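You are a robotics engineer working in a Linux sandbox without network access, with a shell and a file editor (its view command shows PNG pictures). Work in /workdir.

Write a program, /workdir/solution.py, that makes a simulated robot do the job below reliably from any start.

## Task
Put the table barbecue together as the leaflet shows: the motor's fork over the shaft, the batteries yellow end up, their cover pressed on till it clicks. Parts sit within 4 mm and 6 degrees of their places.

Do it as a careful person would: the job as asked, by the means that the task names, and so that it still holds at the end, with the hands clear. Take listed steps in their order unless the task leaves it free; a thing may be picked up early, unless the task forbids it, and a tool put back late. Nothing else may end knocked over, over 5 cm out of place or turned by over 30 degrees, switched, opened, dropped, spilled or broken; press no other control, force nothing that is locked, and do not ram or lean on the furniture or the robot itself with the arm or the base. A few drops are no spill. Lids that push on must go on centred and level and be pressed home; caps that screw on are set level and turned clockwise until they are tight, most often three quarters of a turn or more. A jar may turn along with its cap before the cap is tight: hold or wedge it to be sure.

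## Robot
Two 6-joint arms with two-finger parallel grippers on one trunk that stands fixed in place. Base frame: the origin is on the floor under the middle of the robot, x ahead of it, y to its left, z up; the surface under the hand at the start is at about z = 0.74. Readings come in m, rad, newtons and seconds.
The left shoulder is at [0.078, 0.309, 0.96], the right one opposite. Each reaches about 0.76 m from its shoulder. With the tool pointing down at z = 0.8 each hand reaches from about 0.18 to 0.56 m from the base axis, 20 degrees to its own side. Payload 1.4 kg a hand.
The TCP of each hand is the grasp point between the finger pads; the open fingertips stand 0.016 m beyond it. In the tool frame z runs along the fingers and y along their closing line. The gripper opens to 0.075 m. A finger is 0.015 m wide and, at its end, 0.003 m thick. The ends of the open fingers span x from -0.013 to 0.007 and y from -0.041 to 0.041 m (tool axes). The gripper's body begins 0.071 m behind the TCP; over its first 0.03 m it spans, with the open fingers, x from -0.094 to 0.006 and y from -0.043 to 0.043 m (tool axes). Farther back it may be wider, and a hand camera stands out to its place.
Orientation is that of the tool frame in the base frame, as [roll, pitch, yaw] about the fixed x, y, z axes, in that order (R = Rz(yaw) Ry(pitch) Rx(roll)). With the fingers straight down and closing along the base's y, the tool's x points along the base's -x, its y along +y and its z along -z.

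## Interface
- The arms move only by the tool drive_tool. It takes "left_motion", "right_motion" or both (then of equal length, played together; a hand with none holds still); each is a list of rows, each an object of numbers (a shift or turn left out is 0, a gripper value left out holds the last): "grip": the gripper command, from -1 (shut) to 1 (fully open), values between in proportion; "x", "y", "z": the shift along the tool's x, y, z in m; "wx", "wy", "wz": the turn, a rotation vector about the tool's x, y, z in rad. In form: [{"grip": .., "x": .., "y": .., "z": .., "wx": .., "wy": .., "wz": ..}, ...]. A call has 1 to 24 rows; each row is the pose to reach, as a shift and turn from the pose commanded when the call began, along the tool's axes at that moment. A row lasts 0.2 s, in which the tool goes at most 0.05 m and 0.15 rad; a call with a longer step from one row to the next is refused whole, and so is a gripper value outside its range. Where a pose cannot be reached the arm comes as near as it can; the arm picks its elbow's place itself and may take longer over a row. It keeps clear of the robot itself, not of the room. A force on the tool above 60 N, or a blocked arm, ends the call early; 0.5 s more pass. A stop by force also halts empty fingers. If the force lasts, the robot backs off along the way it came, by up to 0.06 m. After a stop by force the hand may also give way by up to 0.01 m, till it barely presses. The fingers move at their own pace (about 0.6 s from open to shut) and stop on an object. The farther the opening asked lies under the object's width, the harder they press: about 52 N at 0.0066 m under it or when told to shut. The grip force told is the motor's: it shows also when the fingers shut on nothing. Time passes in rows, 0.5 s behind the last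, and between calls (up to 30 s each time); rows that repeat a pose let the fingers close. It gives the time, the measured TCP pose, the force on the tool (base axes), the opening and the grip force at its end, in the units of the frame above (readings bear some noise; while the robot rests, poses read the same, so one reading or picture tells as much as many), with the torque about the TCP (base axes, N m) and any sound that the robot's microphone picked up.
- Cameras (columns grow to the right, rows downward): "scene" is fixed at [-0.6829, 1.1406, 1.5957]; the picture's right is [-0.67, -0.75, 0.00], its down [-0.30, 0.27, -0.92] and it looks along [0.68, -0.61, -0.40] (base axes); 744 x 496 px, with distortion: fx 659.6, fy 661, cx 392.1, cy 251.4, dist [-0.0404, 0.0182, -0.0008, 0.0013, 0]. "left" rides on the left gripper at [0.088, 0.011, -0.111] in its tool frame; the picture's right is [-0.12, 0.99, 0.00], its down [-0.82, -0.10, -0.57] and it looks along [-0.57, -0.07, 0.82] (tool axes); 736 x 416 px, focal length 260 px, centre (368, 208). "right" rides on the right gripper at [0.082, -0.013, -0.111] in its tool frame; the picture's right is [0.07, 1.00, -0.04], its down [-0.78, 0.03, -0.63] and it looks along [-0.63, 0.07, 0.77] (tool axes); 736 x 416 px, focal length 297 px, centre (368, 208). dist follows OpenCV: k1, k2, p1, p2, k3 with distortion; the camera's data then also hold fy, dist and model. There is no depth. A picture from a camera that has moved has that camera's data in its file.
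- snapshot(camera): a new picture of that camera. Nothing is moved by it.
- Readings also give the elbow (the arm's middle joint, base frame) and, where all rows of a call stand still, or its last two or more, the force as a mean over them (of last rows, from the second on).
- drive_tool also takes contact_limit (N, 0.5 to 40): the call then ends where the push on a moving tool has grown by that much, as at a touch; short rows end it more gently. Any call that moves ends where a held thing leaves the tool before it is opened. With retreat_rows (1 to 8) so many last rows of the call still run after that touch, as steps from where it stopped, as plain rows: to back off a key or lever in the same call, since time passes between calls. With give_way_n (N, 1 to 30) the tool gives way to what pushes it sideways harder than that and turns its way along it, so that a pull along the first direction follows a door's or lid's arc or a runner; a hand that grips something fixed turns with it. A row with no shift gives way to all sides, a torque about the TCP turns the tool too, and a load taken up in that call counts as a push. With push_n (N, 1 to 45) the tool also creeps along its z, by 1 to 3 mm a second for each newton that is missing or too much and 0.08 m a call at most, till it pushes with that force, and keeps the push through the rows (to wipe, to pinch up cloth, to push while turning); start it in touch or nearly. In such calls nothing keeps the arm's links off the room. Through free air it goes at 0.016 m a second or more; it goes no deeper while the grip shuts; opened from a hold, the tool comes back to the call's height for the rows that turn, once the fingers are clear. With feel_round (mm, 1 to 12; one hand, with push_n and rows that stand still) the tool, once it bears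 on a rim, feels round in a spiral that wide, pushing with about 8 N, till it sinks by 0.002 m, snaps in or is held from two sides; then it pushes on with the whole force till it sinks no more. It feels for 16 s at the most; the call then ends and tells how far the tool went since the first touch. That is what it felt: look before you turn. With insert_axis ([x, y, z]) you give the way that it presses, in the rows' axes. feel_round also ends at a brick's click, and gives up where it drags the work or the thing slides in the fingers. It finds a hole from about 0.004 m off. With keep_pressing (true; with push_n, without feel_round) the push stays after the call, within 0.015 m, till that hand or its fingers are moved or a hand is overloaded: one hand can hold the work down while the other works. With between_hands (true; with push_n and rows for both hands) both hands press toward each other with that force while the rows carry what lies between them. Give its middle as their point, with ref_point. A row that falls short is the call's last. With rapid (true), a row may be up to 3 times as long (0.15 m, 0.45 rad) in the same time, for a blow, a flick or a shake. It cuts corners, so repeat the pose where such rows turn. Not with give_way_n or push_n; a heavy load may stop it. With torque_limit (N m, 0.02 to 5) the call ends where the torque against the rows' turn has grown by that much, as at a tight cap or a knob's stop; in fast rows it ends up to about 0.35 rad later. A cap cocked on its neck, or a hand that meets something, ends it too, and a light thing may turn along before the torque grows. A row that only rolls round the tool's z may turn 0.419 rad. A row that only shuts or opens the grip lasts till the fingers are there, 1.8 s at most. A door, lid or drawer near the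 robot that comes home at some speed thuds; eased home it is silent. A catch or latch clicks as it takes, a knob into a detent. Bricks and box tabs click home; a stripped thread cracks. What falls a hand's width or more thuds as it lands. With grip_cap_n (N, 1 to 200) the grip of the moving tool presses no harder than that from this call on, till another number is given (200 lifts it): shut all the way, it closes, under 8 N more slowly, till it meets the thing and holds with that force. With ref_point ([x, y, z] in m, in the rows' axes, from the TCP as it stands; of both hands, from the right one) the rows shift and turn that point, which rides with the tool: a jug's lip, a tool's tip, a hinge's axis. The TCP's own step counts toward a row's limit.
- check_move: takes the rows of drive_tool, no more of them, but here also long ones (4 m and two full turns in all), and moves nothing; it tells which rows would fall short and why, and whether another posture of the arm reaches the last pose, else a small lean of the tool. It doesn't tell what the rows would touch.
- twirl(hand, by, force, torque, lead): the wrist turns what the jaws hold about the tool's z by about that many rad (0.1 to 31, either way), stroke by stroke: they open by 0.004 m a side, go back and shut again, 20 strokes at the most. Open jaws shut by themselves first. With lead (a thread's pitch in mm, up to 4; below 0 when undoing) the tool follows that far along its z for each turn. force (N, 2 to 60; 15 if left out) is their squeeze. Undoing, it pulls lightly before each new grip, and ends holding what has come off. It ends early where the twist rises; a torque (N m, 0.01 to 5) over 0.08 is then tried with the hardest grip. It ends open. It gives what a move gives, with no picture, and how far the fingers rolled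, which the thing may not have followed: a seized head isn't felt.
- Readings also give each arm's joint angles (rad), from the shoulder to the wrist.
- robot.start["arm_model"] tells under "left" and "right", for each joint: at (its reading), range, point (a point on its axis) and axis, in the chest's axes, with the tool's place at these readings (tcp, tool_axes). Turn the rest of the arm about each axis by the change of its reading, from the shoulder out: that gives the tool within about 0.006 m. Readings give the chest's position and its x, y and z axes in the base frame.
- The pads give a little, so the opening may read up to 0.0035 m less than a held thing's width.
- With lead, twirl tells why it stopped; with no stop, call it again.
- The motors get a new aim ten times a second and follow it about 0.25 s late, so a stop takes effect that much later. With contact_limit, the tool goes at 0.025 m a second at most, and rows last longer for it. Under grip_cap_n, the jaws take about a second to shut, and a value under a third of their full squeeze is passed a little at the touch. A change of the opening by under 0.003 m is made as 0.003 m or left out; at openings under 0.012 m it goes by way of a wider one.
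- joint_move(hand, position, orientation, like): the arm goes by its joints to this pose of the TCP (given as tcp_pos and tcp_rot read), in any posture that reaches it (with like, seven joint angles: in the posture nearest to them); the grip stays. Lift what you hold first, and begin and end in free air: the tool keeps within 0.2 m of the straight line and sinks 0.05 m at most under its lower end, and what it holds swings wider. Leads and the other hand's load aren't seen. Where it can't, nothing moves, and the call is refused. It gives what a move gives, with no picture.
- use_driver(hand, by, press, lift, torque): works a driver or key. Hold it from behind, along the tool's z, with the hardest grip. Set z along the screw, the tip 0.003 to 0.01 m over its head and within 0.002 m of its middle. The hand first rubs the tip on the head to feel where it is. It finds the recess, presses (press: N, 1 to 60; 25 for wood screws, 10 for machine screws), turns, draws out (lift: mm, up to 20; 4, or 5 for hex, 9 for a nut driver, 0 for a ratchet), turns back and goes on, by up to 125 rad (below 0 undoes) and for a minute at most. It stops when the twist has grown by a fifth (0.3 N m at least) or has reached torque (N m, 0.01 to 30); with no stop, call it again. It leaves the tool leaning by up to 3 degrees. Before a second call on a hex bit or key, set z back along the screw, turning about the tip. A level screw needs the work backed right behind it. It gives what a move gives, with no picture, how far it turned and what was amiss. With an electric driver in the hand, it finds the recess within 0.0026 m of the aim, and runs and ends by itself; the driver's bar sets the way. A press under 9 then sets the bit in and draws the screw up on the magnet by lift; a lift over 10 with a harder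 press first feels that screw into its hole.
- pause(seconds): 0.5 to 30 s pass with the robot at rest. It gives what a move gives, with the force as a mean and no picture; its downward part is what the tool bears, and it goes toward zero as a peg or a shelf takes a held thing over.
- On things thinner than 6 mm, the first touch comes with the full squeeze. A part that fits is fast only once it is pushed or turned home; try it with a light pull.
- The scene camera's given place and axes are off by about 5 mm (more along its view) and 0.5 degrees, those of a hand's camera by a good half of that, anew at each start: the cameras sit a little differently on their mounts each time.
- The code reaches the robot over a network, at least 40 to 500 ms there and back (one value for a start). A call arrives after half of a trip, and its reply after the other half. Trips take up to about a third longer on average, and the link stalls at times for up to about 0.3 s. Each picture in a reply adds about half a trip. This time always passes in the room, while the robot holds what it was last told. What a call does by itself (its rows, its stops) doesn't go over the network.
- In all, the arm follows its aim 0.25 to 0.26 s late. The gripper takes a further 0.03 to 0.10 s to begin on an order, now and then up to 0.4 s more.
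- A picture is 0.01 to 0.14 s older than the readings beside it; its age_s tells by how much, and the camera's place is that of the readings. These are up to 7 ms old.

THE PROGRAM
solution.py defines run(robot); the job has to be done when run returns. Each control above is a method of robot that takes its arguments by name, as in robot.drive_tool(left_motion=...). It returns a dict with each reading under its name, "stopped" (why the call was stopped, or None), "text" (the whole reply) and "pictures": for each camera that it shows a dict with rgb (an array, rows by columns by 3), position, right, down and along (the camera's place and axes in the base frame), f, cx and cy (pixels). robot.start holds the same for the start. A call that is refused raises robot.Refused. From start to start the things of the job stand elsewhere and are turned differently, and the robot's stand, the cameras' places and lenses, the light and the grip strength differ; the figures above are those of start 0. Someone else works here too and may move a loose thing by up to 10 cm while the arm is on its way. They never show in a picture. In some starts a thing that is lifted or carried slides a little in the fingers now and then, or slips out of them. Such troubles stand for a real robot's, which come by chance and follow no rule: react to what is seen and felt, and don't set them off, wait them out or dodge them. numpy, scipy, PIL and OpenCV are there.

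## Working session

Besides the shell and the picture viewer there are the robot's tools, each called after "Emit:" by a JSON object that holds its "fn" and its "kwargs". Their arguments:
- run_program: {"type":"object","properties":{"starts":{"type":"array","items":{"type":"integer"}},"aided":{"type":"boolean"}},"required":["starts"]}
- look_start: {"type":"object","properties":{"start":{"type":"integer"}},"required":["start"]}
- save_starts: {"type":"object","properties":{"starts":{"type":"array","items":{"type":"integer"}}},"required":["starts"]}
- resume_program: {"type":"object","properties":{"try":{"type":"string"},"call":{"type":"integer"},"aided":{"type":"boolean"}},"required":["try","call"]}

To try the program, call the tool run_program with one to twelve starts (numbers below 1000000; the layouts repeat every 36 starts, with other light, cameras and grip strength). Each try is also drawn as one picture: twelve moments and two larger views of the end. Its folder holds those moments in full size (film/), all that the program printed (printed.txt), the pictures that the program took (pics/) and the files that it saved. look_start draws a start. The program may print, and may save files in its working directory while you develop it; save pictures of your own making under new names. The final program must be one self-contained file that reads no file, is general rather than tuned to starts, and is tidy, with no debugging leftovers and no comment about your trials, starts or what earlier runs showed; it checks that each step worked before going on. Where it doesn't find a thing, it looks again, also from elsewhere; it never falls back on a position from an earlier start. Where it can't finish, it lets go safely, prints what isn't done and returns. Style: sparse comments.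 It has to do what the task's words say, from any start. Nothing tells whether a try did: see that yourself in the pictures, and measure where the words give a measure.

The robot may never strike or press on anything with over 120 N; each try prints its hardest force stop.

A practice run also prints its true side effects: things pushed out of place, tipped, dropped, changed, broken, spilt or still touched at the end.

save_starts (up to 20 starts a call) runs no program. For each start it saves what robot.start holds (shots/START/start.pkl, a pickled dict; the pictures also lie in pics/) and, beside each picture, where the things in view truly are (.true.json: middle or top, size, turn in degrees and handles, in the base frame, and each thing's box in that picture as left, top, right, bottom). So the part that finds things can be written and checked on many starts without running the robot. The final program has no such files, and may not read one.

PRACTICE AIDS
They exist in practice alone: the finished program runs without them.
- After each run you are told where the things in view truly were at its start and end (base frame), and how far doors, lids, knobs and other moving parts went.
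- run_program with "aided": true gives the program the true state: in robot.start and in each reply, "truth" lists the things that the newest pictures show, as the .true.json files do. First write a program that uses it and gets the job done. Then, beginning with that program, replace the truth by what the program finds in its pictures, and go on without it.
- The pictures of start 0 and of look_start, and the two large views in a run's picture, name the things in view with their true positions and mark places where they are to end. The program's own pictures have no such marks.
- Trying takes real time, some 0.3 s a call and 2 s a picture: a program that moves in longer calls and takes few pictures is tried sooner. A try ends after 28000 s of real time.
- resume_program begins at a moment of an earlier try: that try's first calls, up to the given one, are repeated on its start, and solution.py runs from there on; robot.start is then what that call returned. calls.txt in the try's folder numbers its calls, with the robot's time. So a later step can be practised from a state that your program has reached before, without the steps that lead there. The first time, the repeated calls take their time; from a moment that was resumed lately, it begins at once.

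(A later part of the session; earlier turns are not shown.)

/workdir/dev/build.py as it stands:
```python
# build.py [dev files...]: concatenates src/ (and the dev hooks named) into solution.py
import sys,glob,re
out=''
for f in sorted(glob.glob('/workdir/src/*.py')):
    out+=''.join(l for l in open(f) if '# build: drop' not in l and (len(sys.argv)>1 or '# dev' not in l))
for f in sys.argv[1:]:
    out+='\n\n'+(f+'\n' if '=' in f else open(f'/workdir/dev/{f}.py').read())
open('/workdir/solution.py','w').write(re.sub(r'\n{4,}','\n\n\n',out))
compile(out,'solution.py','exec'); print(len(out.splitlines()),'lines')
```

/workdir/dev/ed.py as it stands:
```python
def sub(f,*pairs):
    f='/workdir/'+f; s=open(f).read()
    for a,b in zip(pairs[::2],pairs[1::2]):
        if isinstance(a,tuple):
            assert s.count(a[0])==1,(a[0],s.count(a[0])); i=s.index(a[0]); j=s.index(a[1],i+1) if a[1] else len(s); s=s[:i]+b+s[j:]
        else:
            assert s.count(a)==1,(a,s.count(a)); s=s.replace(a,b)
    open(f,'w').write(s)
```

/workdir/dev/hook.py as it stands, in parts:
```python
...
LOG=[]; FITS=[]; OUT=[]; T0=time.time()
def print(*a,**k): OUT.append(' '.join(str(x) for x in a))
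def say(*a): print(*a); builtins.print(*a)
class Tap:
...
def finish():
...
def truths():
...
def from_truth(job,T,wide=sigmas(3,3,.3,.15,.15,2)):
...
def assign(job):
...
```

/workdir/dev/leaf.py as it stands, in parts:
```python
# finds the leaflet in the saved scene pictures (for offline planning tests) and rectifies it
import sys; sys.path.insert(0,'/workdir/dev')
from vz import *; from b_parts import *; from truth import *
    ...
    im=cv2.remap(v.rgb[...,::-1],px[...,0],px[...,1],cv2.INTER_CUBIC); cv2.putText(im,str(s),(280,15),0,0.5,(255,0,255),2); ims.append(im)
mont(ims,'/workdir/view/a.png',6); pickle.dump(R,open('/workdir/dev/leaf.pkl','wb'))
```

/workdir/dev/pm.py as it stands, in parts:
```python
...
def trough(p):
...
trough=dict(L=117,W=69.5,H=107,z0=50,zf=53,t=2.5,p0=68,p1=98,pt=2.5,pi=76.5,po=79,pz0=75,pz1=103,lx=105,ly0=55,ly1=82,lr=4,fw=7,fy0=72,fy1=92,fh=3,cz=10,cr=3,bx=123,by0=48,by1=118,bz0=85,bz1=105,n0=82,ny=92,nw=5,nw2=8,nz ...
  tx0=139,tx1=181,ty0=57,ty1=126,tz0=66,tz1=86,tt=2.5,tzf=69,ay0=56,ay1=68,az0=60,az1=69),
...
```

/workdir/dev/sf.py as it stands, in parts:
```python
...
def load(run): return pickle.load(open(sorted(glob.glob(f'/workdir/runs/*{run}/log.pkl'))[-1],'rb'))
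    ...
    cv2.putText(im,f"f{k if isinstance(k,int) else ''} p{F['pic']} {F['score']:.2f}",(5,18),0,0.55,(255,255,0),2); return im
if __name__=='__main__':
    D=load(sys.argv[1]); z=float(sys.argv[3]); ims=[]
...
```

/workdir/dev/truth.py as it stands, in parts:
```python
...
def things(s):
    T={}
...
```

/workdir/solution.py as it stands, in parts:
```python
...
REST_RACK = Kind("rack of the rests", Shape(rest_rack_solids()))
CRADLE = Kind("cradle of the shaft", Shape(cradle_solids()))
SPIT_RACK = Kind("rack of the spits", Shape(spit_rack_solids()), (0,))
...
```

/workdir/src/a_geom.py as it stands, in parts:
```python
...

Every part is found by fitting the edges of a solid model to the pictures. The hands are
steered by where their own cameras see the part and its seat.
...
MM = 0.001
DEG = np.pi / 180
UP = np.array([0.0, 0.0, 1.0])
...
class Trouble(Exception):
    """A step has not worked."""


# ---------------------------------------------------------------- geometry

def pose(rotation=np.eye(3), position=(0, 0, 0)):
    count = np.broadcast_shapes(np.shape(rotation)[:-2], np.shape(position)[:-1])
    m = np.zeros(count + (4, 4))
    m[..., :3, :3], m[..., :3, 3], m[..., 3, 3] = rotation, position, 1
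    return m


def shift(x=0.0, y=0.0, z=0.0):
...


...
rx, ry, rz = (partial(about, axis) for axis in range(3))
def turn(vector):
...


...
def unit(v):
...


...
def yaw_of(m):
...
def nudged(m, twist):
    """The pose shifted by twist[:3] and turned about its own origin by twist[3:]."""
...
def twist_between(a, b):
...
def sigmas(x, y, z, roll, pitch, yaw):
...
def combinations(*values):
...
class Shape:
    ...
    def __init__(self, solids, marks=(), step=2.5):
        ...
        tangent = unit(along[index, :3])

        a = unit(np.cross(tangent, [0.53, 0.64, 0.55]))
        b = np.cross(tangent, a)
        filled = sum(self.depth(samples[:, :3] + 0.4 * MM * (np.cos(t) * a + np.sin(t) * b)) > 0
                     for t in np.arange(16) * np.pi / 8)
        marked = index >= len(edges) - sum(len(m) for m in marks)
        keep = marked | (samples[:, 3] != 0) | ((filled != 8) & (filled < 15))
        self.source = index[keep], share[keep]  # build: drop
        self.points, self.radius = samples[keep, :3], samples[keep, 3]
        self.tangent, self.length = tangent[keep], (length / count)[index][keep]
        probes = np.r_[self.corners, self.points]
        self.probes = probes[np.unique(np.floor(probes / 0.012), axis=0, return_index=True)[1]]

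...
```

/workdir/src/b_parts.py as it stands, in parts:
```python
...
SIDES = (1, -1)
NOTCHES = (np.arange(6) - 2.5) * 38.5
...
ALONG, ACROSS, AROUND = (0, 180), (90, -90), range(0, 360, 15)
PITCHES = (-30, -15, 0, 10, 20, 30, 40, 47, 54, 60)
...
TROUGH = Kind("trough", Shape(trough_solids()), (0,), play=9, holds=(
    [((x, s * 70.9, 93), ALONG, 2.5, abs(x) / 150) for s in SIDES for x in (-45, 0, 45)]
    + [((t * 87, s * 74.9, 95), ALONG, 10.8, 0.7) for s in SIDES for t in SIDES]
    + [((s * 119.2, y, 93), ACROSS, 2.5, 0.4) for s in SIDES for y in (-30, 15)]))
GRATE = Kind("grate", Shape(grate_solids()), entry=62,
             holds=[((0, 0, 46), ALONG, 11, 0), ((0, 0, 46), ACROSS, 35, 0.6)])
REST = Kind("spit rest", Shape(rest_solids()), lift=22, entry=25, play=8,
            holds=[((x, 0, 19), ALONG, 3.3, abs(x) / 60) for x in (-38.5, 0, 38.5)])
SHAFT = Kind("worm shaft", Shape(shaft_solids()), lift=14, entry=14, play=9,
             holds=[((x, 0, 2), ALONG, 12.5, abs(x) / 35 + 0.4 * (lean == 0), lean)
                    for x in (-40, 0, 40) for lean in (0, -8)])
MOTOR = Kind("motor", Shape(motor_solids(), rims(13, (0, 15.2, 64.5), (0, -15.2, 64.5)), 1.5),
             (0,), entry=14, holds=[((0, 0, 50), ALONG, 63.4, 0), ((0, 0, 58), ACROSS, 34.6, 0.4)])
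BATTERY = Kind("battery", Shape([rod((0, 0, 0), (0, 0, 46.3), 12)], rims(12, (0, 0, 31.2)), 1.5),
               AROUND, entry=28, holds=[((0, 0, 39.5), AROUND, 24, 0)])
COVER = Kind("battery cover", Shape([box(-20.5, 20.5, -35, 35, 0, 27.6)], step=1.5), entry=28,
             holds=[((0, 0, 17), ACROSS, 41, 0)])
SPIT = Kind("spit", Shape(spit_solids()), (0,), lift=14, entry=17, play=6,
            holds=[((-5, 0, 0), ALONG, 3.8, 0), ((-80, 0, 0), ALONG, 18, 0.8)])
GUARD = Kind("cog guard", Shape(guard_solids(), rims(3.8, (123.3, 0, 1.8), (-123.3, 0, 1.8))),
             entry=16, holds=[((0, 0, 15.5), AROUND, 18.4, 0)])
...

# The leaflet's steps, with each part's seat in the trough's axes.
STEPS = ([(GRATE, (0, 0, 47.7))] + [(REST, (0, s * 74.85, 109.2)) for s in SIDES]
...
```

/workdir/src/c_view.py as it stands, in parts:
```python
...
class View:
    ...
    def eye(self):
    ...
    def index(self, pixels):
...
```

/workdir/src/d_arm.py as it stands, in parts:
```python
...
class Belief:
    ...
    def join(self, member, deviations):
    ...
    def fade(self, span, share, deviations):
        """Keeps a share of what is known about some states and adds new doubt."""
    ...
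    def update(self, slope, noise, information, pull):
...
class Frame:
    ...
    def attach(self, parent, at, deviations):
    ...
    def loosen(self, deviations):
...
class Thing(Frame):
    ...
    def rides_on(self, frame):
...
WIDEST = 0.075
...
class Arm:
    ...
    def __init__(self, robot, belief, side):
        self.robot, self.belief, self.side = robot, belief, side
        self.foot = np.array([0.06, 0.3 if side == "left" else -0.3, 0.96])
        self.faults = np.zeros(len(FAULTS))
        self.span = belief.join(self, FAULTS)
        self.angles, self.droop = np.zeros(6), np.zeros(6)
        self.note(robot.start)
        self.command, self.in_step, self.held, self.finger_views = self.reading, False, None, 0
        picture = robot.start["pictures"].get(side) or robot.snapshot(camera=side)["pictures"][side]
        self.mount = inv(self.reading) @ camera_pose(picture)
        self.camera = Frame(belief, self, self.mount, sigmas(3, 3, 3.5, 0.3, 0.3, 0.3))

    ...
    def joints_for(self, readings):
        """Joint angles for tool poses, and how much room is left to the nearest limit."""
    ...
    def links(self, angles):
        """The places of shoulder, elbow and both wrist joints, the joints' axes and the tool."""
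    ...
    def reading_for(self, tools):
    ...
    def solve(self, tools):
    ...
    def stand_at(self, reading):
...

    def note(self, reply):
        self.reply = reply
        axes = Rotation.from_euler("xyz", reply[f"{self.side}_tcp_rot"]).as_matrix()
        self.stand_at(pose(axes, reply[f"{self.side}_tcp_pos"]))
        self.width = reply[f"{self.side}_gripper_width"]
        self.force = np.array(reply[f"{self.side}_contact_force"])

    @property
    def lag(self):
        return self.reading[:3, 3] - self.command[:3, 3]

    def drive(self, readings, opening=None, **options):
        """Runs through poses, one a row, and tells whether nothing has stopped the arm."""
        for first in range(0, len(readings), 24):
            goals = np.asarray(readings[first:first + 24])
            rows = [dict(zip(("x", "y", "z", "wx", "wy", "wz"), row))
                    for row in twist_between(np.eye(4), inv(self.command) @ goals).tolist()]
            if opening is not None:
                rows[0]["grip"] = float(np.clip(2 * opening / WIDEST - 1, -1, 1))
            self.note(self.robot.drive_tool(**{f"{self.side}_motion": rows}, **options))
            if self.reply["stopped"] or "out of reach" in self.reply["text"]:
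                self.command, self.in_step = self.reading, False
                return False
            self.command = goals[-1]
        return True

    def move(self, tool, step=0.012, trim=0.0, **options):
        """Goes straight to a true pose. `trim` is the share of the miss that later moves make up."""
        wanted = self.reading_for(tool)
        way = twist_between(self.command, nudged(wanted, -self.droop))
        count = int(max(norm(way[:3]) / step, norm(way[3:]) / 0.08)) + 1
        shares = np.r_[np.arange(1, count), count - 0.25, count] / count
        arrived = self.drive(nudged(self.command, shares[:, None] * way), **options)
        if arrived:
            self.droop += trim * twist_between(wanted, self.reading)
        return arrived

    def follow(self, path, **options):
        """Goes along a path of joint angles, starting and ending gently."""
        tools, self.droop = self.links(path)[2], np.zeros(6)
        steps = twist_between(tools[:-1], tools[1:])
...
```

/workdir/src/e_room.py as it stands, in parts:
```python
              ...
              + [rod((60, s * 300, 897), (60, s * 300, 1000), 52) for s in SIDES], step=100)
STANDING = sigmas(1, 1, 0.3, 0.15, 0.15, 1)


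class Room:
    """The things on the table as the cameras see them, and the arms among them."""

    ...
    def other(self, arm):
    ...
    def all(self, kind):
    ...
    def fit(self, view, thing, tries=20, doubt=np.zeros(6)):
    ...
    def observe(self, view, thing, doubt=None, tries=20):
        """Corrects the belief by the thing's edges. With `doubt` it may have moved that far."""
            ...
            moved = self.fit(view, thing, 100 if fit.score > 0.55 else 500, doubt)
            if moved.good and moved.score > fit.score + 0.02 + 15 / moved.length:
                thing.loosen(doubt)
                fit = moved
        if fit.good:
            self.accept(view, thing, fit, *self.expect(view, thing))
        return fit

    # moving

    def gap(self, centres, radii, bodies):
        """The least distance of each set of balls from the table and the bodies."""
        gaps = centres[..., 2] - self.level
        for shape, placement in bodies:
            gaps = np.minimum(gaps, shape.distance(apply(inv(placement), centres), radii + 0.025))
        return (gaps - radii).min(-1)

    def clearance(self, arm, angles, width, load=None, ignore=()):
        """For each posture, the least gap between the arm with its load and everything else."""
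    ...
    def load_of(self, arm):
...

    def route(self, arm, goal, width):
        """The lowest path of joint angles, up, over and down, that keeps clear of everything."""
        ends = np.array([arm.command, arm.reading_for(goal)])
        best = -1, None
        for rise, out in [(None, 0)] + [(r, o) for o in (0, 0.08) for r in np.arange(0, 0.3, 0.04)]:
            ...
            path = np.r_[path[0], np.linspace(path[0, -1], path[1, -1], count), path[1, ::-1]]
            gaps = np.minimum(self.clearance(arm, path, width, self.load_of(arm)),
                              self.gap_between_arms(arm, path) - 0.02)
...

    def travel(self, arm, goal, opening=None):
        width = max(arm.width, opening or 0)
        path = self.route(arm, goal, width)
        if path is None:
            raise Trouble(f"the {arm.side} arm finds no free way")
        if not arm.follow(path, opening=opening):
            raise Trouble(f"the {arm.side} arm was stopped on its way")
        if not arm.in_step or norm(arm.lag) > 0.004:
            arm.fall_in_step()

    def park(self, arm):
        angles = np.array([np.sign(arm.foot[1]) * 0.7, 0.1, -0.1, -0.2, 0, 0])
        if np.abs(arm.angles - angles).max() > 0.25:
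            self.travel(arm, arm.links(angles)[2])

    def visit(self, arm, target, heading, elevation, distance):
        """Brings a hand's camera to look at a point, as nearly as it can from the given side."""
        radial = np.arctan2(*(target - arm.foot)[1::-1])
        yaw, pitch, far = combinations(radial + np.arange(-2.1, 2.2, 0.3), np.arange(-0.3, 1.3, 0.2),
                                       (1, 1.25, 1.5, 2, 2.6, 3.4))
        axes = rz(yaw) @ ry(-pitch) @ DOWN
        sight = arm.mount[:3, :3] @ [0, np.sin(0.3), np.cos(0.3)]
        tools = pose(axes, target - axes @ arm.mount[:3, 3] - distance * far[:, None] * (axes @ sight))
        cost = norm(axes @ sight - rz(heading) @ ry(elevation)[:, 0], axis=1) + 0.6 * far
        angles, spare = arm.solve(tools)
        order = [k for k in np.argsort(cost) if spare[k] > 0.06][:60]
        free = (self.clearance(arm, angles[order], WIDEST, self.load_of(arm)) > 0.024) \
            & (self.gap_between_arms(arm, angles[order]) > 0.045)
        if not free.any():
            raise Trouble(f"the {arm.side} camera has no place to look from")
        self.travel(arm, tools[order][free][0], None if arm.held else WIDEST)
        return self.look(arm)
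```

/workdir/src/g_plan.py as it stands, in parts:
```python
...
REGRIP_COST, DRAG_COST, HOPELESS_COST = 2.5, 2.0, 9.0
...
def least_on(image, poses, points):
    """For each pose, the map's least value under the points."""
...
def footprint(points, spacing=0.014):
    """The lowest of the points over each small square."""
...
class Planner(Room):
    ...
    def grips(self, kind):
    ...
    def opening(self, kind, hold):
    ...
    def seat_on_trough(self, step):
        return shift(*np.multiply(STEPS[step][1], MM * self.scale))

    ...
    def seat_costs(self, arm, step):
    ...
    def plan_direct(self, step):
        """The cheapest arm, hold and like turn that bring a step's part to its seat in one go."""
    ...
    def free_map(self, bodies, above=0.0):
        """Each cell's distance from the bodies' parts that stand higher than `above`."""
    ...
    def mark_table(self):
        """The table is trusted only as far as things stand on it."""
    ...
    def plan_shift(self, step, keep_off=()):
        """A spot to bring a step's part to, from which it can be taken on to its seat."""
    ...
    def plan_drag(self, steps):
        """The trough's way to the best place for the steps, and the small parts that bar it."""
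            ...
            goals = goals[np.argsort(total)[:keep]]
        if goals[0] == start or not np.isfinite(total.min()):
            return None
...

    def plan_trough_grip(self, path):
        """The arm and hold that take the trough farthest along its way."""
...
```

View /workdir/view/a.png

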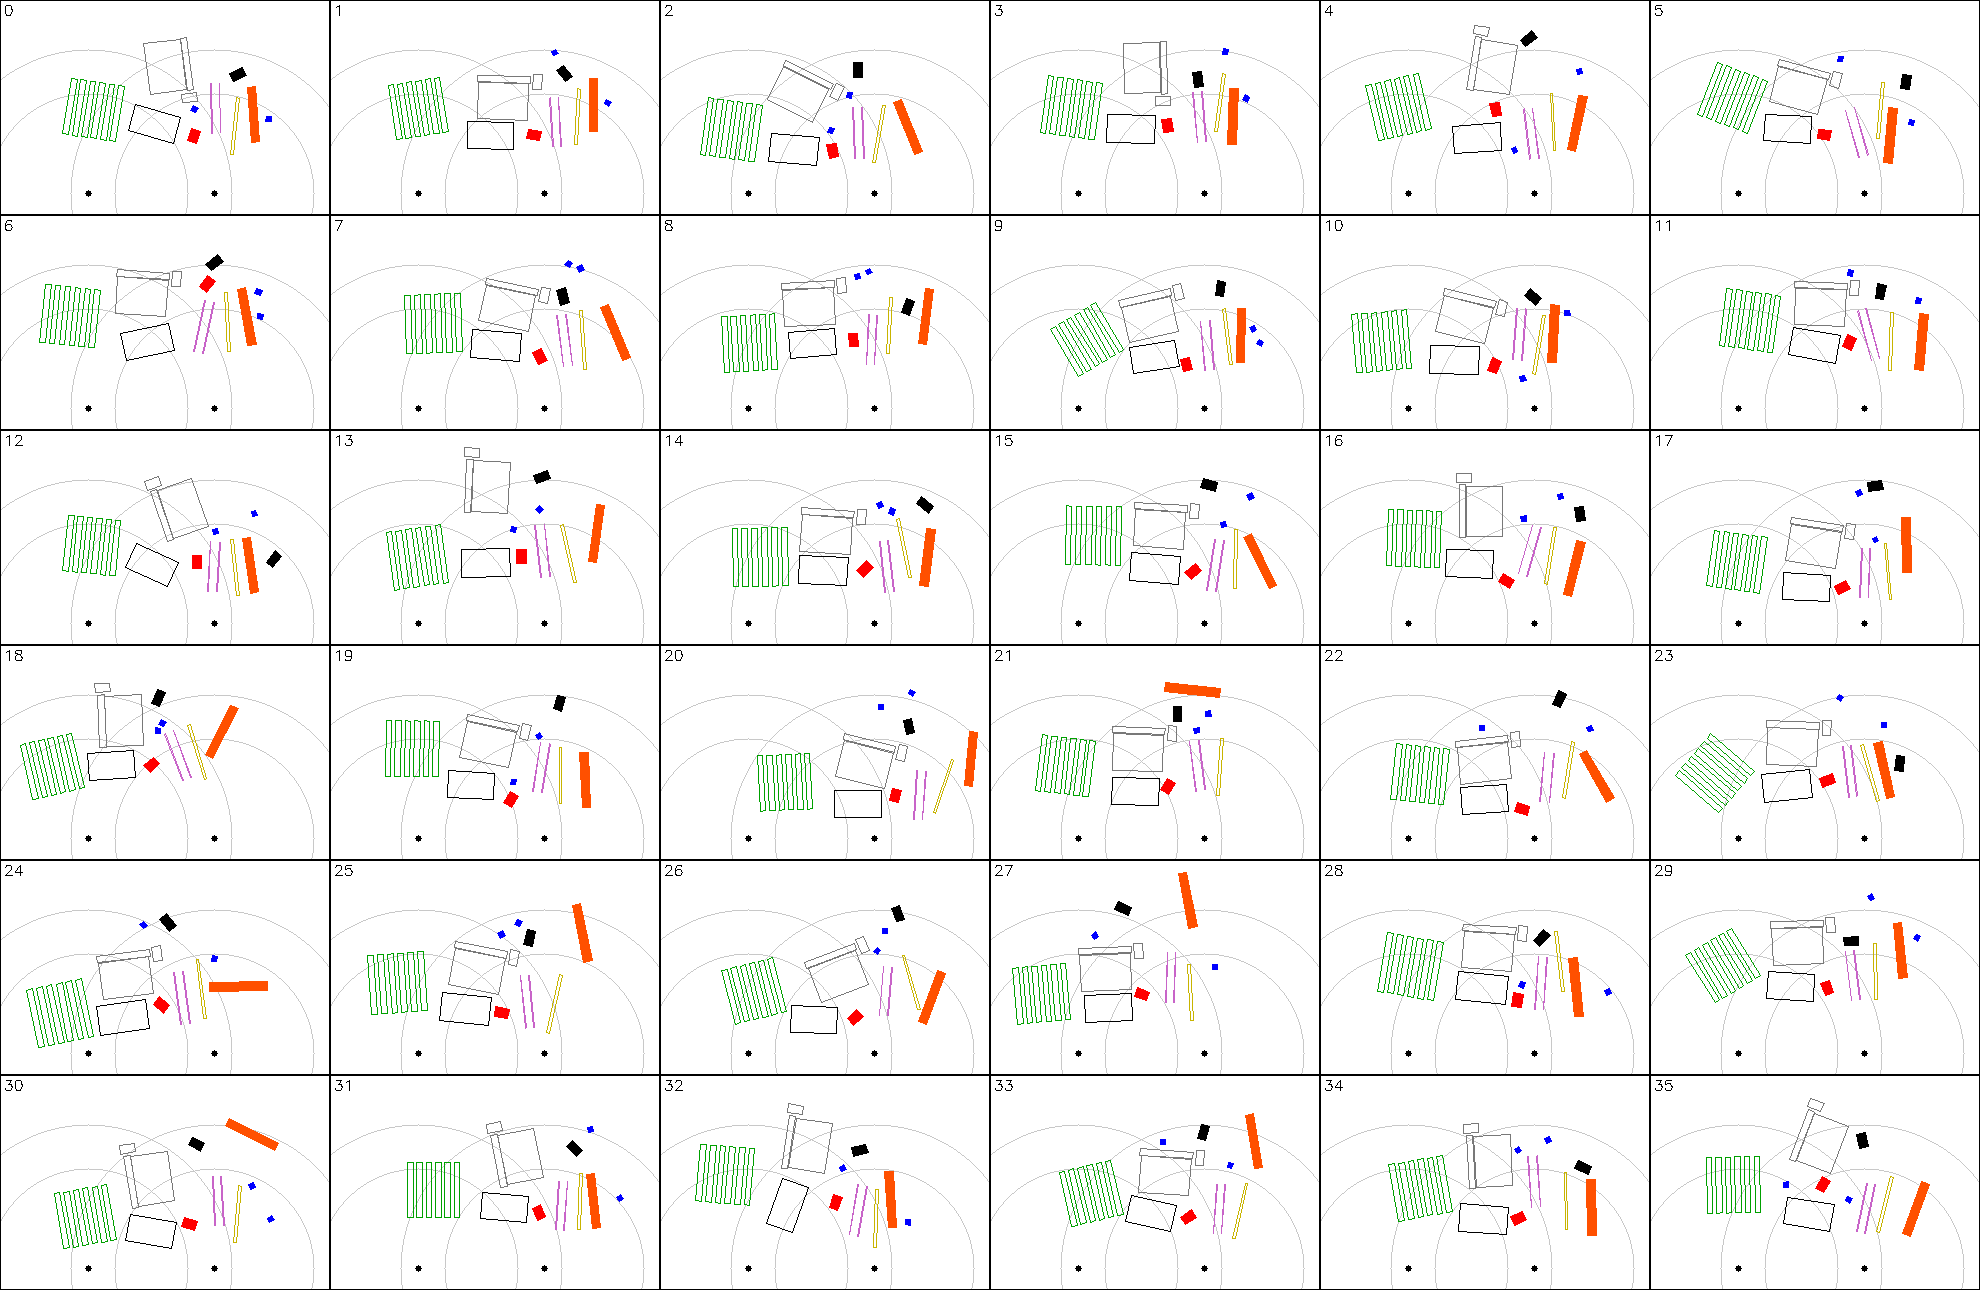

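View /workdir/start0/pics/000_scene.png

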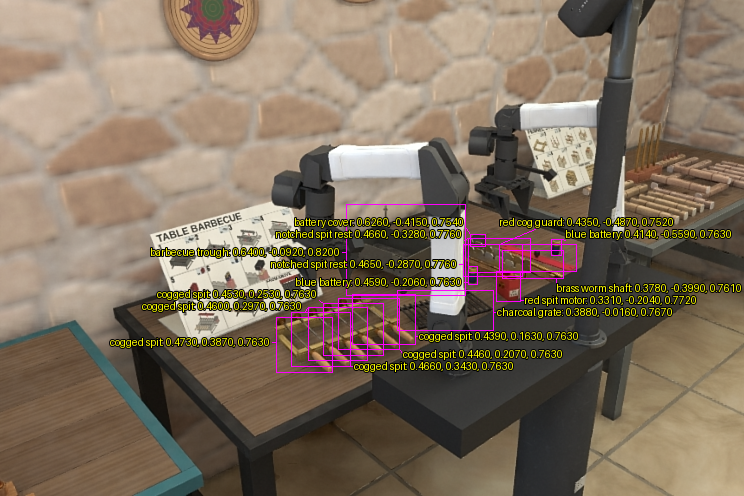

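```bash
cd /workdir && cat > src/i_job.py <<'EOF'
from g_plan import *  # build: drop


# ---------------------------------------------------------------- handling the parts

CREEP = sigmas(0.4, 0.1, 0.4, 0.15, 0.8, 0.15)
PECKS = 1.2 * MM * np.array([(0, 0), (0, 0), (1, 0), (-1, 0), (0, 1), (0, -1),
                             (1, 1), (-1, -1), (1, -1), (-1, 1)])


class Handler(Planner):
    """Takes, carries, drags and seats things, and checks each move."""

    def base(self, step):
        return self.all(MOTOR)[0] if STEPS[step][0] in (BATTERY, COVER) else self.trough

    def seat(self, step):
        base, seat = self.base(step), self.seat_on_trough(step)
        if base is not self.trough:
            seat = inv(self.seat_on_trough(self.parts.index(base))) @ seat
        return base.at @ seat

    def off_seat(self, step):
        return twist_between(np.eye(4), inv(self.seat(step)) @ self.parts[step].at)

    def seated(self, step):
        off = self.off_seat(step)
        return norm(off[:3]) < 3.5 * MM and norm(off[3:]) < 5 * DEG

    def grasp(self, arm, thing, hold):
        """Brings the jaws round the thing, looking on the way, and shuts them."""
        kind, planned = thing.kind, thing.at
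        grip = self.grips(kind)[hold]
        self.park(self.other(arm))
        self.hover(arm, planned @ grip)
        for back in (0.03, 0):
            if not self.track(self.look(arm), thing):
                raise Lost(thing)
            change = twist_between(planned @ grip, thing.at @ grip)
            if norm(change[:3]) > 0.012 or norm(change[3:]) > 8 * DEG:
                raise Trouble(f"the {kind.name} has moved")
            if back:
                arm.jaws(self.opening(kind, hold))
            arm.move(self.stand_off(arm, thing.at @ grip, back, arm.width), 0.008)
            arm.trim()
        arm.jaws(0)
        print('  width', arm.width, 'miss', arm.miss / sigmas(1, 1, 1, 1, 1, 1))  # dev
        if not -0.0035 < arm.width - kind.holds.widths[hold] * self.scale < 0.002 or arm.width < 0.001:
            arm.jaws(self.opening(kind, hold))
            arm.move(self.stand_off(arm, arm.at, 0.03, arm.width))
            raise Trouble(f"the {kind.name} was not gripped well")

    def take(self, arm, thing, hold, like):
        kind, grip = thing.kind, self.grips(thing.kind)[hold]
        say(' take', kind.name, arm.side, hold, kind.holds.points[hold] / MM, PITCHES[hold % len(PITCHES)])  # dev
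        thing.local = thing.local @ kind.turns[like]
        self.grasp(arm, thing, hold)
        offset = twist_between(np.eye(4), inv(arm.at) @ thing.at @ grip)
        print('  offset', offset / sigmas(1, 1, 1, 1, 1, 1))  # dev
        centred = nudged(np.eye(4), offset * [1, 0, 1, 0, 1, 0])
        thing.attach(arm, arm.at @ centred @ inv(grip), sigmas(1.2, 0.6, 1.2, 0.8, 1.2, 0.8))
        arm.hold(thing)
        self.track(self.look(arm), thing)
        arm.move(shift(z=kind.lift + 0.008) @ arm.aim, 0.008)

    def watch(self, arm, base=None):
        """Looks at how the load sits in the hand, and at what it is to go on."""
        view = self.look(arm)
        arm.held.loosen(CREEP)
        if base is not None and not self.track(view, base):
            raise Lost(base)
        return self.track(view, arm.held)

    def lower(self, arm, place, start, end=-0.001):
        """Lets the load down over a place until it bears; tells how high over it that is."""
        for height in np.r_[np.arange(start - 0.005, end, -0.007), end]:
            arm.move(place @ shift(z=height) @ inv(arm.held.local), 0.004)
            print('  down', round(height / MM), arm.miss / sigmas(1, 1, 1, 1, 1, 1), arm.force)  # dev
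            if arm.miss[2] > 0.0035:
                break
        return (inv(place) @ arm.held.at)[2, 3]

    def release(self, arm, thing, parent, deviations):
        """Opens the jaws a little, draws them up, and looks at how the thing stands."""
        at, arm.held = thing.at, None
        if parent is self.table:
            at = pose(rz(yaw_of(at)), (*at[:2, 3], self.level))
        thing.attach(parent, at, deviations)
        tool = arm.at
        arm.jaws(arm.width + 0.008)
        arm.move(self.within_reach(arm, shift(z=0.028) @ tool), 0.008)
        self.hover(arm, tool)
        if not self.track(self.look(arm), thing):
            raise Lost(thing)

    def put(self, arm, step):
        thing, base = self.parts[step], self.base(step)
        entry = thing.kind.entry * self.scale
        self.travel(arm, self.within_reach(arm, self.seat(step) @ shift(z=entry + 0.02) @ inv(thing.local)))
        for aside in PECKS:
            for height in (0.01, 0.005, 0.002):
                if height > 0.002:
                    self.watch(arm, base)
                arm.trim()
                arm.move(self.seat(step) @ shift(*aside, entry + height) @ inv(thing.local), 0.004)
                print('  over', aside / MM, self.off_seat(step) / sigmas(1, 1, 1, 1, 1, 1), 'miss', arm.miss / sigmas(1, 1, 1, 1, 1, 1), arm.force)  # dev
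            height = self.lower(arm, self.seat(step) @ shift(*aside), entry)
            self.watch(arm, base)
            say('  lowered', (self.off_seat(step) / sigmas(1, 1, 1, 1, 1, 1)).round(1))  # dev
            off = self.off_seat(step)
            if max(height, off[2]) < 0.004 and norm(off[3:]) < 5 * DEG or thing.kind in (BATTERY, COVER) and height < entry - 0.004:
                break
            arm.move(self.seat(step) @ shift(z=entry + 0.016) @ inv(thing.local), 0.008)
        else:
            raise Trouble(f"the {thing.kind.name} does not go into its seat")
        if thing.kind is COVER:
            self.press(arm, step)
        self.release(arm, thing, base, sigmas(1.2, 1.2, 1.5, 1.5, 1.5, 1.5))
        say('  end', (self.off_seat(step) / sigmas(1, 1, 1, 1, 1, 1)).round(1))  # dev

    def press(self, arm, step):
        start = arm.at
        for depth in np.arange(0.004, 0.03, 0.002):
            arm.move(shift(z=-depth) @ start, 0.002)
            say('  press', round(depth / MM), (self.off_seat(step) / sigmas(1, 1, 1, 1, 1, 1)).round(1), arm.force, arm.reply.get('heard'))  # dev
            if arm.clicked or arm.at[2, 3] < start[2, 3] - 0.007:
                break
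        self.watch(arm, self.base(step))
        arm.move(arm.at, 0.002)

    def set_down(self, arm, spot):
        thing = arm.held
        self.travel(arm, self.within_reach(arm, shift(z=0.018) @ spot @ inv(thing.local)))
        self.watch(arm)
        arm.trim()
        self.lower(arm, spot, 0.012)
        self.release(arm, thing, self.table, STANDING)

    def drag(self, path):
        plan = self.plan_trough_grip(path)
        if plan is None:
            raise Trouble("no hand can move the trough")
        arm, hold, reach = plan
        say(' drag', arm.side, hold, reach, len(path), path[0][:2, 3], round(yaw_of(path[0]) / DEG), path[-1][:2, 3], round(yaw_of(path[-1]) / DEG))  # dev
        self.grasp(arm, self.trough, hold)
        offset = inv(self.trough.at) @ arm.at
        self.trough.attach(arm, self.trough.at, STANDING)
        try:
            arm.follow(arm.solve(path[:reach] @ offset)[0], pace=0.2)
        finally:
            arm.move(arm.at, 0.004)
            self.release(arm, self.trough, self.table, sigmas(4, 4, 0.3, 0.15, 0.15, 3))


# ---------------------------------------------------------------- the job

class Job(Handler):
    def __init__(self, robot):
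        super().__init__(robot)
        self.docked = False

    def move_aside(self, step, keep_off=()):
        plan = self.plan_shift(step, keep_off)
        if plan is None:
            return False
        arm, hold, like, spot = plan
        self.take(arm, self.parts[step], hold, like)
        say('  to', spot[:2, 3], round(yaw_of(spot) / DEG))  # dev
        self.set_down(arm, spot)
        return True

    def advance(self, step):
        """Does the next thing that a step needs, and tells whether that has finished the step."""
        if (step == 1 and not self.docked
                or min(self.seat_costs(arm, step).min() for arm in self.arms) > HOPELESS_COST):
            path, barring = self.plan_drag(range(step, len(STEPS) if step else 1))
            if barring:
                swept = [(TROUGH.shape, stand @ pose(np.eye(3) * self.scale)) for stand in path]
                if not self.move_aside(self.parts.index(barring[0]), swept):
                    raise Trouble(f"the {barring[0].kind.name} is in the trough's way")
                return False
            if len(path) > 1:
                self.drag(path)
                return False
            self.docked = step > 0
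        cost, arm, hold, like = self.plan_direct(step)
        easiest = min(self.seat_costs(one, step).min() for one in self.arms)
        say(' cost', round(cost, 1), round(easiest, 1))  # dev
        if cost > easiest + REGRIP_COST and self.move_aside(step):
            return False
        if not np.isfinite(cost):
            raise Trouble(f"no hand can bring the {self.parts[step].kind.name} to its seat")
        self.take(arm, self.parts[step], hold, like)
        self.put(arm, step)
        return True
EOF
cat > /tmp/e.py <<'EOF'
import sys; sys.path.insert(0,'/workdir/dev')
from ed import sub
sub('src/a_geom.py','''    """A step has not worked."""
''','''    """A step has not worked."""


class Lost(Trouble):
    """A thing is not where it was thought to be."""

    def __init__(self, thing):
        super().__init__(f"the {thing.kind.name} is not where it should be")
        self.thing = thing
''')
sub('src/b_parts.py',('# The leaflet\'s steps',None),'''# The leaflet's steps, with each part's seat in the trough's axes: its place and its turn.
STEPS = ([(GRATE, (0, 0, 47.7), 0)]
         + [(REST, (0, s * 74.85, 109.2), 0) for s in SIDES]
         + [(SHAFT, (0, 96.6, 109.4), 0), (MOTOR, (160.25, 96.45, 71.3), 0)]
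         + [(BATTERY, (160.25, 96.45 + s * 15.2, 108), 0) for s in SIDES]
         + [(COVER, (160.25, 96.45, 131), 0)]
         + [(SPIT, (x, -36.3, 131), 90) for x in NOTCHES[::-1]]
         + [(GUARD, (0, 113.8, 150), 0)])
''','holds=[((-5, 0, 0), ALONG, 3.8, 0), ((-80, 0, 0), ALONG, 18, 0.8)])','holds=[((x, 0, 0), ALONG, 3.8, x / 100) for x in (0, 35)] + [((-80, 0, 0), ALONG, 18, 1)])')
sub('src/d_arm.py',
 'self.angles, self.droop = np.zeros(6), np.zeros(6)\n','self.angles, self.droop, self.miss = np.zeros((3, 6))\n        self.held, self.held_width, self.clicked = None, 0, False\n',
 'self.command, self.in_step, self.held, self.finger_views = self.reading, False, None, 0','self.command = self.aim = self.reading\n        self.in_step, self.finger_views = False, 0',
 ('    def note(self, reply):',None),'''    def note(self, reply):
        self.reply = reply
        axes = Rotation.from_euler("xyz", reply[f"{self.side}_tcp_rot"]).as_matrix()
        self.stand_at(pose(axes, reply[f"{self.side}_tcp_pos"]))
        self.width = reply[f"{self.side}_gripper_width"]
        self.force = np.array(reply[f"{self.side}_contact_force"])
        self.clicked |= "click" in str(reply.get("heard"))

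    def hold(self, thing):
        self.held, self.held_width, self.clicked = thing, self.width, False

    def drive(self, readings, opening=None):
        """Runs through poses, one a row."""
        for first in range(0, len(readings), 24):
            goals = np.asarray(readings[first:first + 24])
            rows = [dict(zip(("x", "y", "z", "wx", "wy", "wz"), row))
                    for row in twist_between(np.eye(4), inv(self.command) @ goals).tolist()]
            if opening is not None:
                rows[0]["grip"] = float(np.clip(2 * opening / WIDEST - 1, -1, 1))
            self.note(self.robot.drive_tool(**{f"{self.side}_motion": rows}))
            self.command = goals[-1]
            stopped = self.reply["stopped"] or "out of reach" in self.reply["text"]
            if stopped:
                self.command, self.in_step = self.reading, False
            if self.held and self.width < 0.4 * self.held_width:
                raise Lost(self.held)
            if stopped:
                raise Trouble(f"the {self.side} arm was stopped")

    def move(self, tool, step=0.012):
        """Goes straight to a true pose, and notes by how much it has missed it."""
        self.aim, wanted = tool, self.reading_for(tool)
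        way = twist_between(self.command, nudged(wanted, -self.droop))
        count = int(max(norm(way[:3]) / step, norm(way[3:]) / 0.08)) + 1
        shares = np.r_[np.arange(1, count), count - 0.25, count] / count
        self.drive(nudged(self.command, shares[:, None] * way))
        self.miss = twist_between(wanted, self.reading)

    def trim(self):
        """Lets later moves make up for the last miss, as far as it is more than mere scatter."""
        size = norm(self.miss[:3])
        self.droop = self.droop + self.miss * (0.3 + 0.55 * size ** 2 / (size ** 2 + 0.0015 ** 2))
        self.miss = np.zeros(6)

    def follow(self, path, pace):
        """Goes along a path of joint angles, starting and ending gently."""
        path, self.droop = np.r_[[self.joints_for(self.command)[0]], path[1:]], np.zeros(6)
        tools = self.links(path)[2]
        steps = twist_between(tools[:-1], tools[1:])
        rows = np.maximum(norm(steps[:, :3], axis=1) / 0.05, norm(steps[:, 3:], axis=1) / 0.15)
        done = np.r_[0, np.cumsum(rows + 1e-6)]
        count = int(done[-1] / pace) + 4
        speeds = np.minimum(np.minimum(np.arange(count) + 1, count - np.arange(count)) / 3, 1)
        wanted = np.cumsum(speeds) / speeds.sum() * done[-1]
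        angles = np.stack([np.interp(wanted, done, joint) for joint in path.T], -1)
        self.drive(self.links(angles)[2])
        self.miss = twist_between(self.command, self.reading)

    def fall_in_step(self):
        """After a stop the commanded pose is not known exactly; a joint move sets it anew."""
        try:
            self.note(self.robot.joint_move(
                hand=self.side, position=self.command[:3, 3].tolist(),
                orientation=Rotation.from_matrix(self.command[:3, :3]).as_euler("xyz").tolist(),
                like=self.reply[f"{self.side}_joint angles"]))
            self.in_step = True
        except self.robot.Refused:
            self.command = self.reading
        self.miss = twist_between(self.command, self.reading)

    def jaws(self, opening):
        self.drive([self.command] * 2, opening)
''')
sub('src/e_room.py',
 'STANDING = sigmas(1, 1, 0.3, 0.15, 0.15, 1)\n','''STANDING = sigmas(1, 1, 0.3, 0.15, 0.15, 1)
PUSHED = sigmas(7, 7, 0, 0, 0, 4)
JOLTED = sigmas(2, 2, 3, 2, 2, 2)
SLID = sigmas(3, 0.2, 3, 0.3, 5, 0.3)
''',
 '''    # moving

''','''    def track(self, view, thing):
        """Observes a thing that may have moved a little, and first what it rests on."""
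        doubt = PUSHED if thing.parent is self.table else SLID
        if isinstance(thing.parent, Thing):
            self.track(view, thing.parent)
            doubt = JOLTED
        thing.loosen(0.05 * doubt)
        return self.observe(view, thing, doubt).good

    # moving

''',
 ('    def travel(self, arm, goal','    def park('),'''    def travel(self, arm, goal, opening=None):
        path = self.route(arm, goal)
        if path is None:
            raise Trouble(f"the {arm.side} arm finds no free way")
        arm.follow(path, pace=0.6 if arm.held else 0.85)
        if not arm.in_step or norm(arm.miss[:3]) > (0.012 if arm.held else 0.005):
            arm.fall_in_step()
        if opening is not None and abs(opening - arm.width) > 0.004:
            arm.jaws(opening)

    def leanings(self, arm, tools):
        """The poses, leant ever more from or toward the shoulder."""
        leans = np.array([0, 0.05, -0.05, 0.1, -0.1, 0.2, -0.2, 0.35])
        axis = np.cross(tools[..., :3, 3] - arm.foot, UP)
        return nudged(tools, np.multiply.outer(leans, np.concatenate([0 * axis, unit(axis)], -1)))

    def within_reach(self, arm, tool):
        tools = self.leanings(arm, tool)
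        return tools[np.argmax(arm.solve(tools)[1].clip(None, 0.01))]

    def stand_off(self, arm, tool, distance, opening):
        """A pose about that far behind the given one, in reach and with room for the jaws."""
        if not distance:
            return tool
        back, up = combinations(distance * np.array([1, 0.7, 0.4]), distance * np.arange(5) / 3)
        tools = self.leanings(arm, shift(z=up) @ tool @ shift(z=-back)).reshape(-1, 4, 4)
        angles, spare = arm.solve(tools)
        cost = (norm(twist_between(tools[0], tools) * np.repeat([1, 0.15], 3), axis=1)
                + 20 * (distance / 6 - self.clearance(arm, angles, opening)).clip(0)
                + 20 * (0.03 - spare).clip(0))
        return tools[cost.argmin()]

    def hover(self, arm, tool):
        """Stands the open hand off from a pose, so that its camera sees what is there."""
        self.travel(arm, self.stand_off(arm, tool, 0.06, 0.065), 0.065)

''',
 'def route(self, arm, goal, width):','def route(self, arm, goal):','self.clearance(arm, path, width, self.load_of(arm))','self.clearance(arm, path, arm.width, self.load_of(arm))')
sub('src/g_plan.py','''        return shift(*np.multiply(STEPS[step][1], MM * self.scale))''','''        _, place, yaw = STEPS[step]
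        return pose(rz(yaw * DEG), np.multiply(place, MM * self.scale))''',
 ('        if goals[0] == start or not','    def plan_trough_grip'),'''        path = [goals[0] if np.isfinite(total.min()) else start]
        _, before, barring = min(ways, key=lambda one: one[0][path[0]])
        while path[-1] != start:
            path.append(before[path[-1]])
        corners = np.c_[x, y, yaw][path[::-1]]
        corners[1:-1] = (corners[:-2] + 2 * corners[1:-1] + corners[2:]) / 4
        return pose(rz(corners[:, 2]), np.insert(corners[:, :2], 2, here[2, 3], 1)), barring

''')
EOF
python /tmp/e.py
cat > dev/mock.py <<'EOF'
# kinematic mock: runs the planning of the whole job on true layouts. mock.py 0,1,2 [seed for displaced things]
import sys,time,glob,pickle,builtins,traceback,os
os.environ['OMP_NUM_THREADS']=os.environ['OPENBLAS_NUM_THREADS']='1'
sys.path.insert(0,'/workdir/dev')
import truth
for f in sorted(glob.glob('/workdir/src/*.py'))+['/workdir/dev/hook.py']:
    exec(compile(''.join(l if '# build: drop' not in l else '\n' for l in open(f)),f,'exec'))
LEAF=pickle.load(open('/workdir/dev/leaf.pkl','rb'))
class Mock:
    class Refused(Exception): pass
    def __init__(s,n): s.start=truth.start(n); s.r={k:v for k,v in s.start.items() if k!='pictures'}; s.r.update(stopped=None,text=''); s.rows=0; s.gap=1; s.gw=0
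    def put(s,side,M): s.r[side+'_tcp_pos']=M[:3,3].tolist(); s.r[side+'_tcp_rot']=Rotation.from_matrix(M[:3,:3]).as_euler('xyz').tolist()
    def drive_tool(s,**k):
        for arm in s.job.arms:
            side=arm.side; rows=k.get(side+'_motion')
            if not rows: continue
            M=pose(Rotation.from_euler('xyz',s.r[side+'_tcp_rot']).as_matrix(),s.r[side+'_tcp_pos'])
            P=M@nudged(np.eye(4),np.array([[0]*6]+[[r[c] for c in('x','y','z','wx','wy','wz')] for r in rows],float)); d=twist_between(P[:-1],P[1:])
            assert norm(d[:,:3],axis=1).max()<.05 and norm(d[:,3:],axis=1).max()<.15,d
            sp=arm.joints_for(P)[1].min()
            if sp<0: EV.append(f'REACH{sp:.2f}')
            s.put(side,P[-1]); s.rows+=len(rows)+3
            if 'grip' in rows[0]: s.r[side+'_gripper_width']=max(s.gw,(rows[0]['grip']+1)/2*.075)
        return dict(s.r,heard='click')
    def joint_move(s,**k): return dict(s.r)
EV=[]
class MJob(Job):
    def look(s,arm=None): return None
    def track(s,v,t): return True
    def grasp(s,arm,t,h):
        s.robot.gw=t.kind.holds.widths[h]*s.scale
        EV.append(f"{t.kind.name.split()[-1][:2]}{arm.side[0].upper()}{round(np.degrees(np.arccos(-(t.at[:3,:3]@t.kind.holds.axes[h])[2,2])))}")
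        super().grasp(arm,t,h); s.robot.gw=0
    def set_down(s,*a): EV[-1]='('+EV[-1]+')'; super().set_down(*a)
    def drag(s,p): super().drag(p); t=s.trough.at; EV[-1]=f'[{EV[-1]} {t[0,3]:.2f},{t[1,3]:.2f},{yaw_of(t)/DEG:.0f}]'
def setup(n):
    m=Mock(n); job=m.job=MJob(m); T={'leaflet':LEAF[n%36]}
    for t in truth.things(n): T.setdefault(t['name'].split()[-1],[]).append(t)
    from_truth(job,T); assign(job); return job
def displace(job,t,rng):
    o=footprint(t.kind.shape.probes*job.scale); fm=job.free_map([x.body for x in job.things if not x.rides_on(t)])
    for _ in range(200):
        a=rng.uniform(0,6.28); d=rng.uniform(.05,.1); M=shift(d*np.cos(a),d*np.sin(a))@t.at@pose(rz(rng.uniform(-.3,.3)))
        if least_on(fm,M[None],o)[0]>.01 and M[0,3]>.22: t.local=inv(job.table.at)@M; return
if __name__=='__main__':
    V=os.environ.get('V')
    if not V: say=print
    for n in (range(36) if sys.argv[1]=='all' else range(0,36,2) if sys.argv[1]=='even' else range(1,36,2) if sys.argv[1]=='odd' else map(int,sys.argv[1].split(','))):
        t0=time.time(); EV.clear()
        try:
            job=setup(n); step=0
            if len(sys.argv)>2: displace(job,job.trough,np.random.default_rng([n,int(sys.argv[2])])); job.mark_table()
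            for _ in range(34):
                step+=job.advance(step)
                if step==len(STEPS): break
            else: EV.append('LOOP')
        except Trouble as e: EV.append(f'FAIL {e}')
        except Exception: EV.append(traceback.format_exc()[-600:])
        builtins.print(n,f'{time.time()-t0:.0f}s',' '.join(EV),flush=True)
EOF
V=1 python dev/mock.py 10
```

```text
10 0s Traceback (most recent call last):
  File "/workdir/dev/mock.py", line 51, in <module>
    job=setup(n); step=0
  File "/workdir/dev/mock.py", line 39, in setup
    from_truth(job,T); assign(job); return job
                       ~~~~~~^^^^^
  File "/workdir/dev/hook.py", line 59, in assign
    for kind,_ in STEPS: job.parts.append([t for t in job.all(kind) if t not in job.parts][0])
        ^^^^^^
ValueError: too many values to unpack (expected 2)
```

```bash
cd /workdir && sed -i 's/for kind,_ in STEPS/for kind,*_ in STEPS/' dev/hook.py && V=1 python dev/mock.py 10
```

```text
 cost 1.0 0.9
 take grate right 16 [ 0.  0. 46.] 40
  lowered [-0. -0. -1.  0.  0.  0.]
  end [-0. -0. -1.  0.  0.  0.]
 drag left 82 9 9 [0.48 0.03] -104 [0.34 0.05] -113
 cost 0.2 0.1
 take spit rest right 34 [ 0.  0. 19.] 20
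  lowered [-0. -0. -1.  0.  0.  0.]
  end [-0. -0. -1.  0.  0.  0.]
 cost 0.1 0.0
 take spit rest right 33 [ 0.  0. 19.] 10
  lowered [-0. -0. -1.  0.  0.  0.]
  end [-0. -0. -1.  0.  0.  0.]
 cost 0.2 0.2
 take worm shaft right 74 [0. 0. 2.] 20
  lowered [-0. -0. -1. -0.  0. -0.]
  end [-0. -0. -1. -0.  0. -0.]
 cost 0.1 0.0
 take motor right 13 [ 0.  0. 50.] 10
  lowered [-0. -0. -1. -0.  0.  0.]
  end [-0. -0. -1. -0.  0.  0.]
 cost 0.0 0.0
 take battery right 22 [ 0.   0.  39.5] 0
  lowered [-0. -0. -1. -0.  0.  0.]
  end [-0. -0. -1. -0.  0.  0.]
 cost 0.0 0.0
 take battery right 52 [ 0.   0.  39.5] 0
  lowered [-0. -0. -1. -0.  0.  0.]
  end [-0. -0. -1. -0.  0.  0.]
 cost 0.4 0.0
 take battery cover right 4 [ 0.  0. 17.] 20
  lowered [-0. -0. -1. -0.  0.  0.]
  press 4 [-0. -0. -5. -0.  0.  0.] [-0.7  0.9  0. ] click
  end [-0. -0. -5. -0.  0.  0.]
 cost 0.0 0.0
 take spit left 2 [0. 0. 0.] 0
  lowered [ 0. -0. -1.  0. -0.  0.]
  end [ 0. -0. -1.  0. -0.  0.]
 cost 0.0 0.0
 take spit left 2 [0. 0. 0.] 0
  lowered [ 0.  0. -1.  0. -0.  0.]
  end [ 0.  0. -1.  0. -0.  0.]
 cost 0.0 0.0
 take spit left 2 [0. 0. 0.] 0
  lowered [ 0.  0. -1. -0. -0.  0.]
  end [ 0.  0. -1. -0. -0.  0.]
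 cost 0.0 0.0
 take spit left 2 [0. 0. 0.] 0
  lowered [-0.  0. -1. -0. -0.  0.]
  end [-0.  0. -1. -0. -0.  0.]
 cost 0.0 0.0
 take spit left 2 [0. 0. 0.] 0
  lowered [ 0. -0. -1. -0. -0.  0.]
  end [ 0. -0. -1. -0. -0.  0.]
 cost 0.0 0.0
 take spit left 2 [0. 0. 0.] 0
  lowered [-0.  0. -1. -0. -0. -0.]
  end [-0.  0. -1. -0. -0. -0.]
 cost 0.5 0.2
 take cog guard right 104 [ 0.   0.  15.5] 20
  lowered [-0. -0. -1. -0.  0.  0.]
  end [-0. -0. -1. -0.  0.  0.]
10 12s grR40 [trL0 0.34,0.05,-113] reR20 reR10 shR21 moR10 baR0 baR0 coR20 spL0 spL0 spL0 spL0 spL0 spL0 guR20
```

```bash
cd /workdir && cat > dev/r1.py <<'EOF'
def run(robot):
    tap=Tap(robot)
    try:
        job=Job(tap)
        V=[]
        NEAR=lambda a:[a,0.15,-0.2,-0.15,0,0]; FAR=lambda a:[a,0.62,-0.75,-0.15,0,0]
        for arm,poses in zip(job.arms,([NEAR(-.65),FAR(-.35),NEAR(.15)],[NEAR(.75),FAR(.35),NEAR(.15),FAR(-.3),NEAR(-.55)])):
            arm.jaws(0.004)
            for a in poses:
                job.travel(arm,arm.links(np.array(a))[2]); V.append(job.look(arm))
            job.park(arm)
        V.append(job.look())
        from_truth(job,truths()); job.belief.fade(job.belief.span,0,[0.004])
        for v in V:
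            for k in (TROUGH,SPIT_RACK,GRATE,MOTOR,REST_RACK,CRADLE,GUARD,COVER,BATTERY):
                for t in job.all(k): job.observe(v,t,tries=300 if k is TROUGH else 40)
        assign(job); step=0; bad=0
        while step<len(STEPS) and bad<3:
            say('step',step,len(LOG),round(time.time()-T0))
            try: step+=job.advance(step)
            except Trouble as e:
                say('TROUBLE',e,len(LOG)); bad+=1
                if any(a.held for a in job.arms): break
                if isinstance(e,Lost):
                    t=e.thing
                    while isinstance(t.parent,Thing): t=t.parent
                    for a in job.arms: job.park(a)
                    a=job.arms[int(t.at[1,3]<0.05)]
                    v=job.visit(a,t.at[:3,3],0,1,.3); F=job.fit(v,t,600,sigmas(45,45,0,0,0,10)); t.local=inv(job.table.at)@F.at; t.loosen(PUSHED); job.track(v,t)
    except Exception: say(traceback.format_exc()[-700:])
    finish()
EOF
python dev/build.py hook r1; (python dev/mock.py all > /tmp/mock.txt 2>&1 &)
```

```text
1739 lines
```

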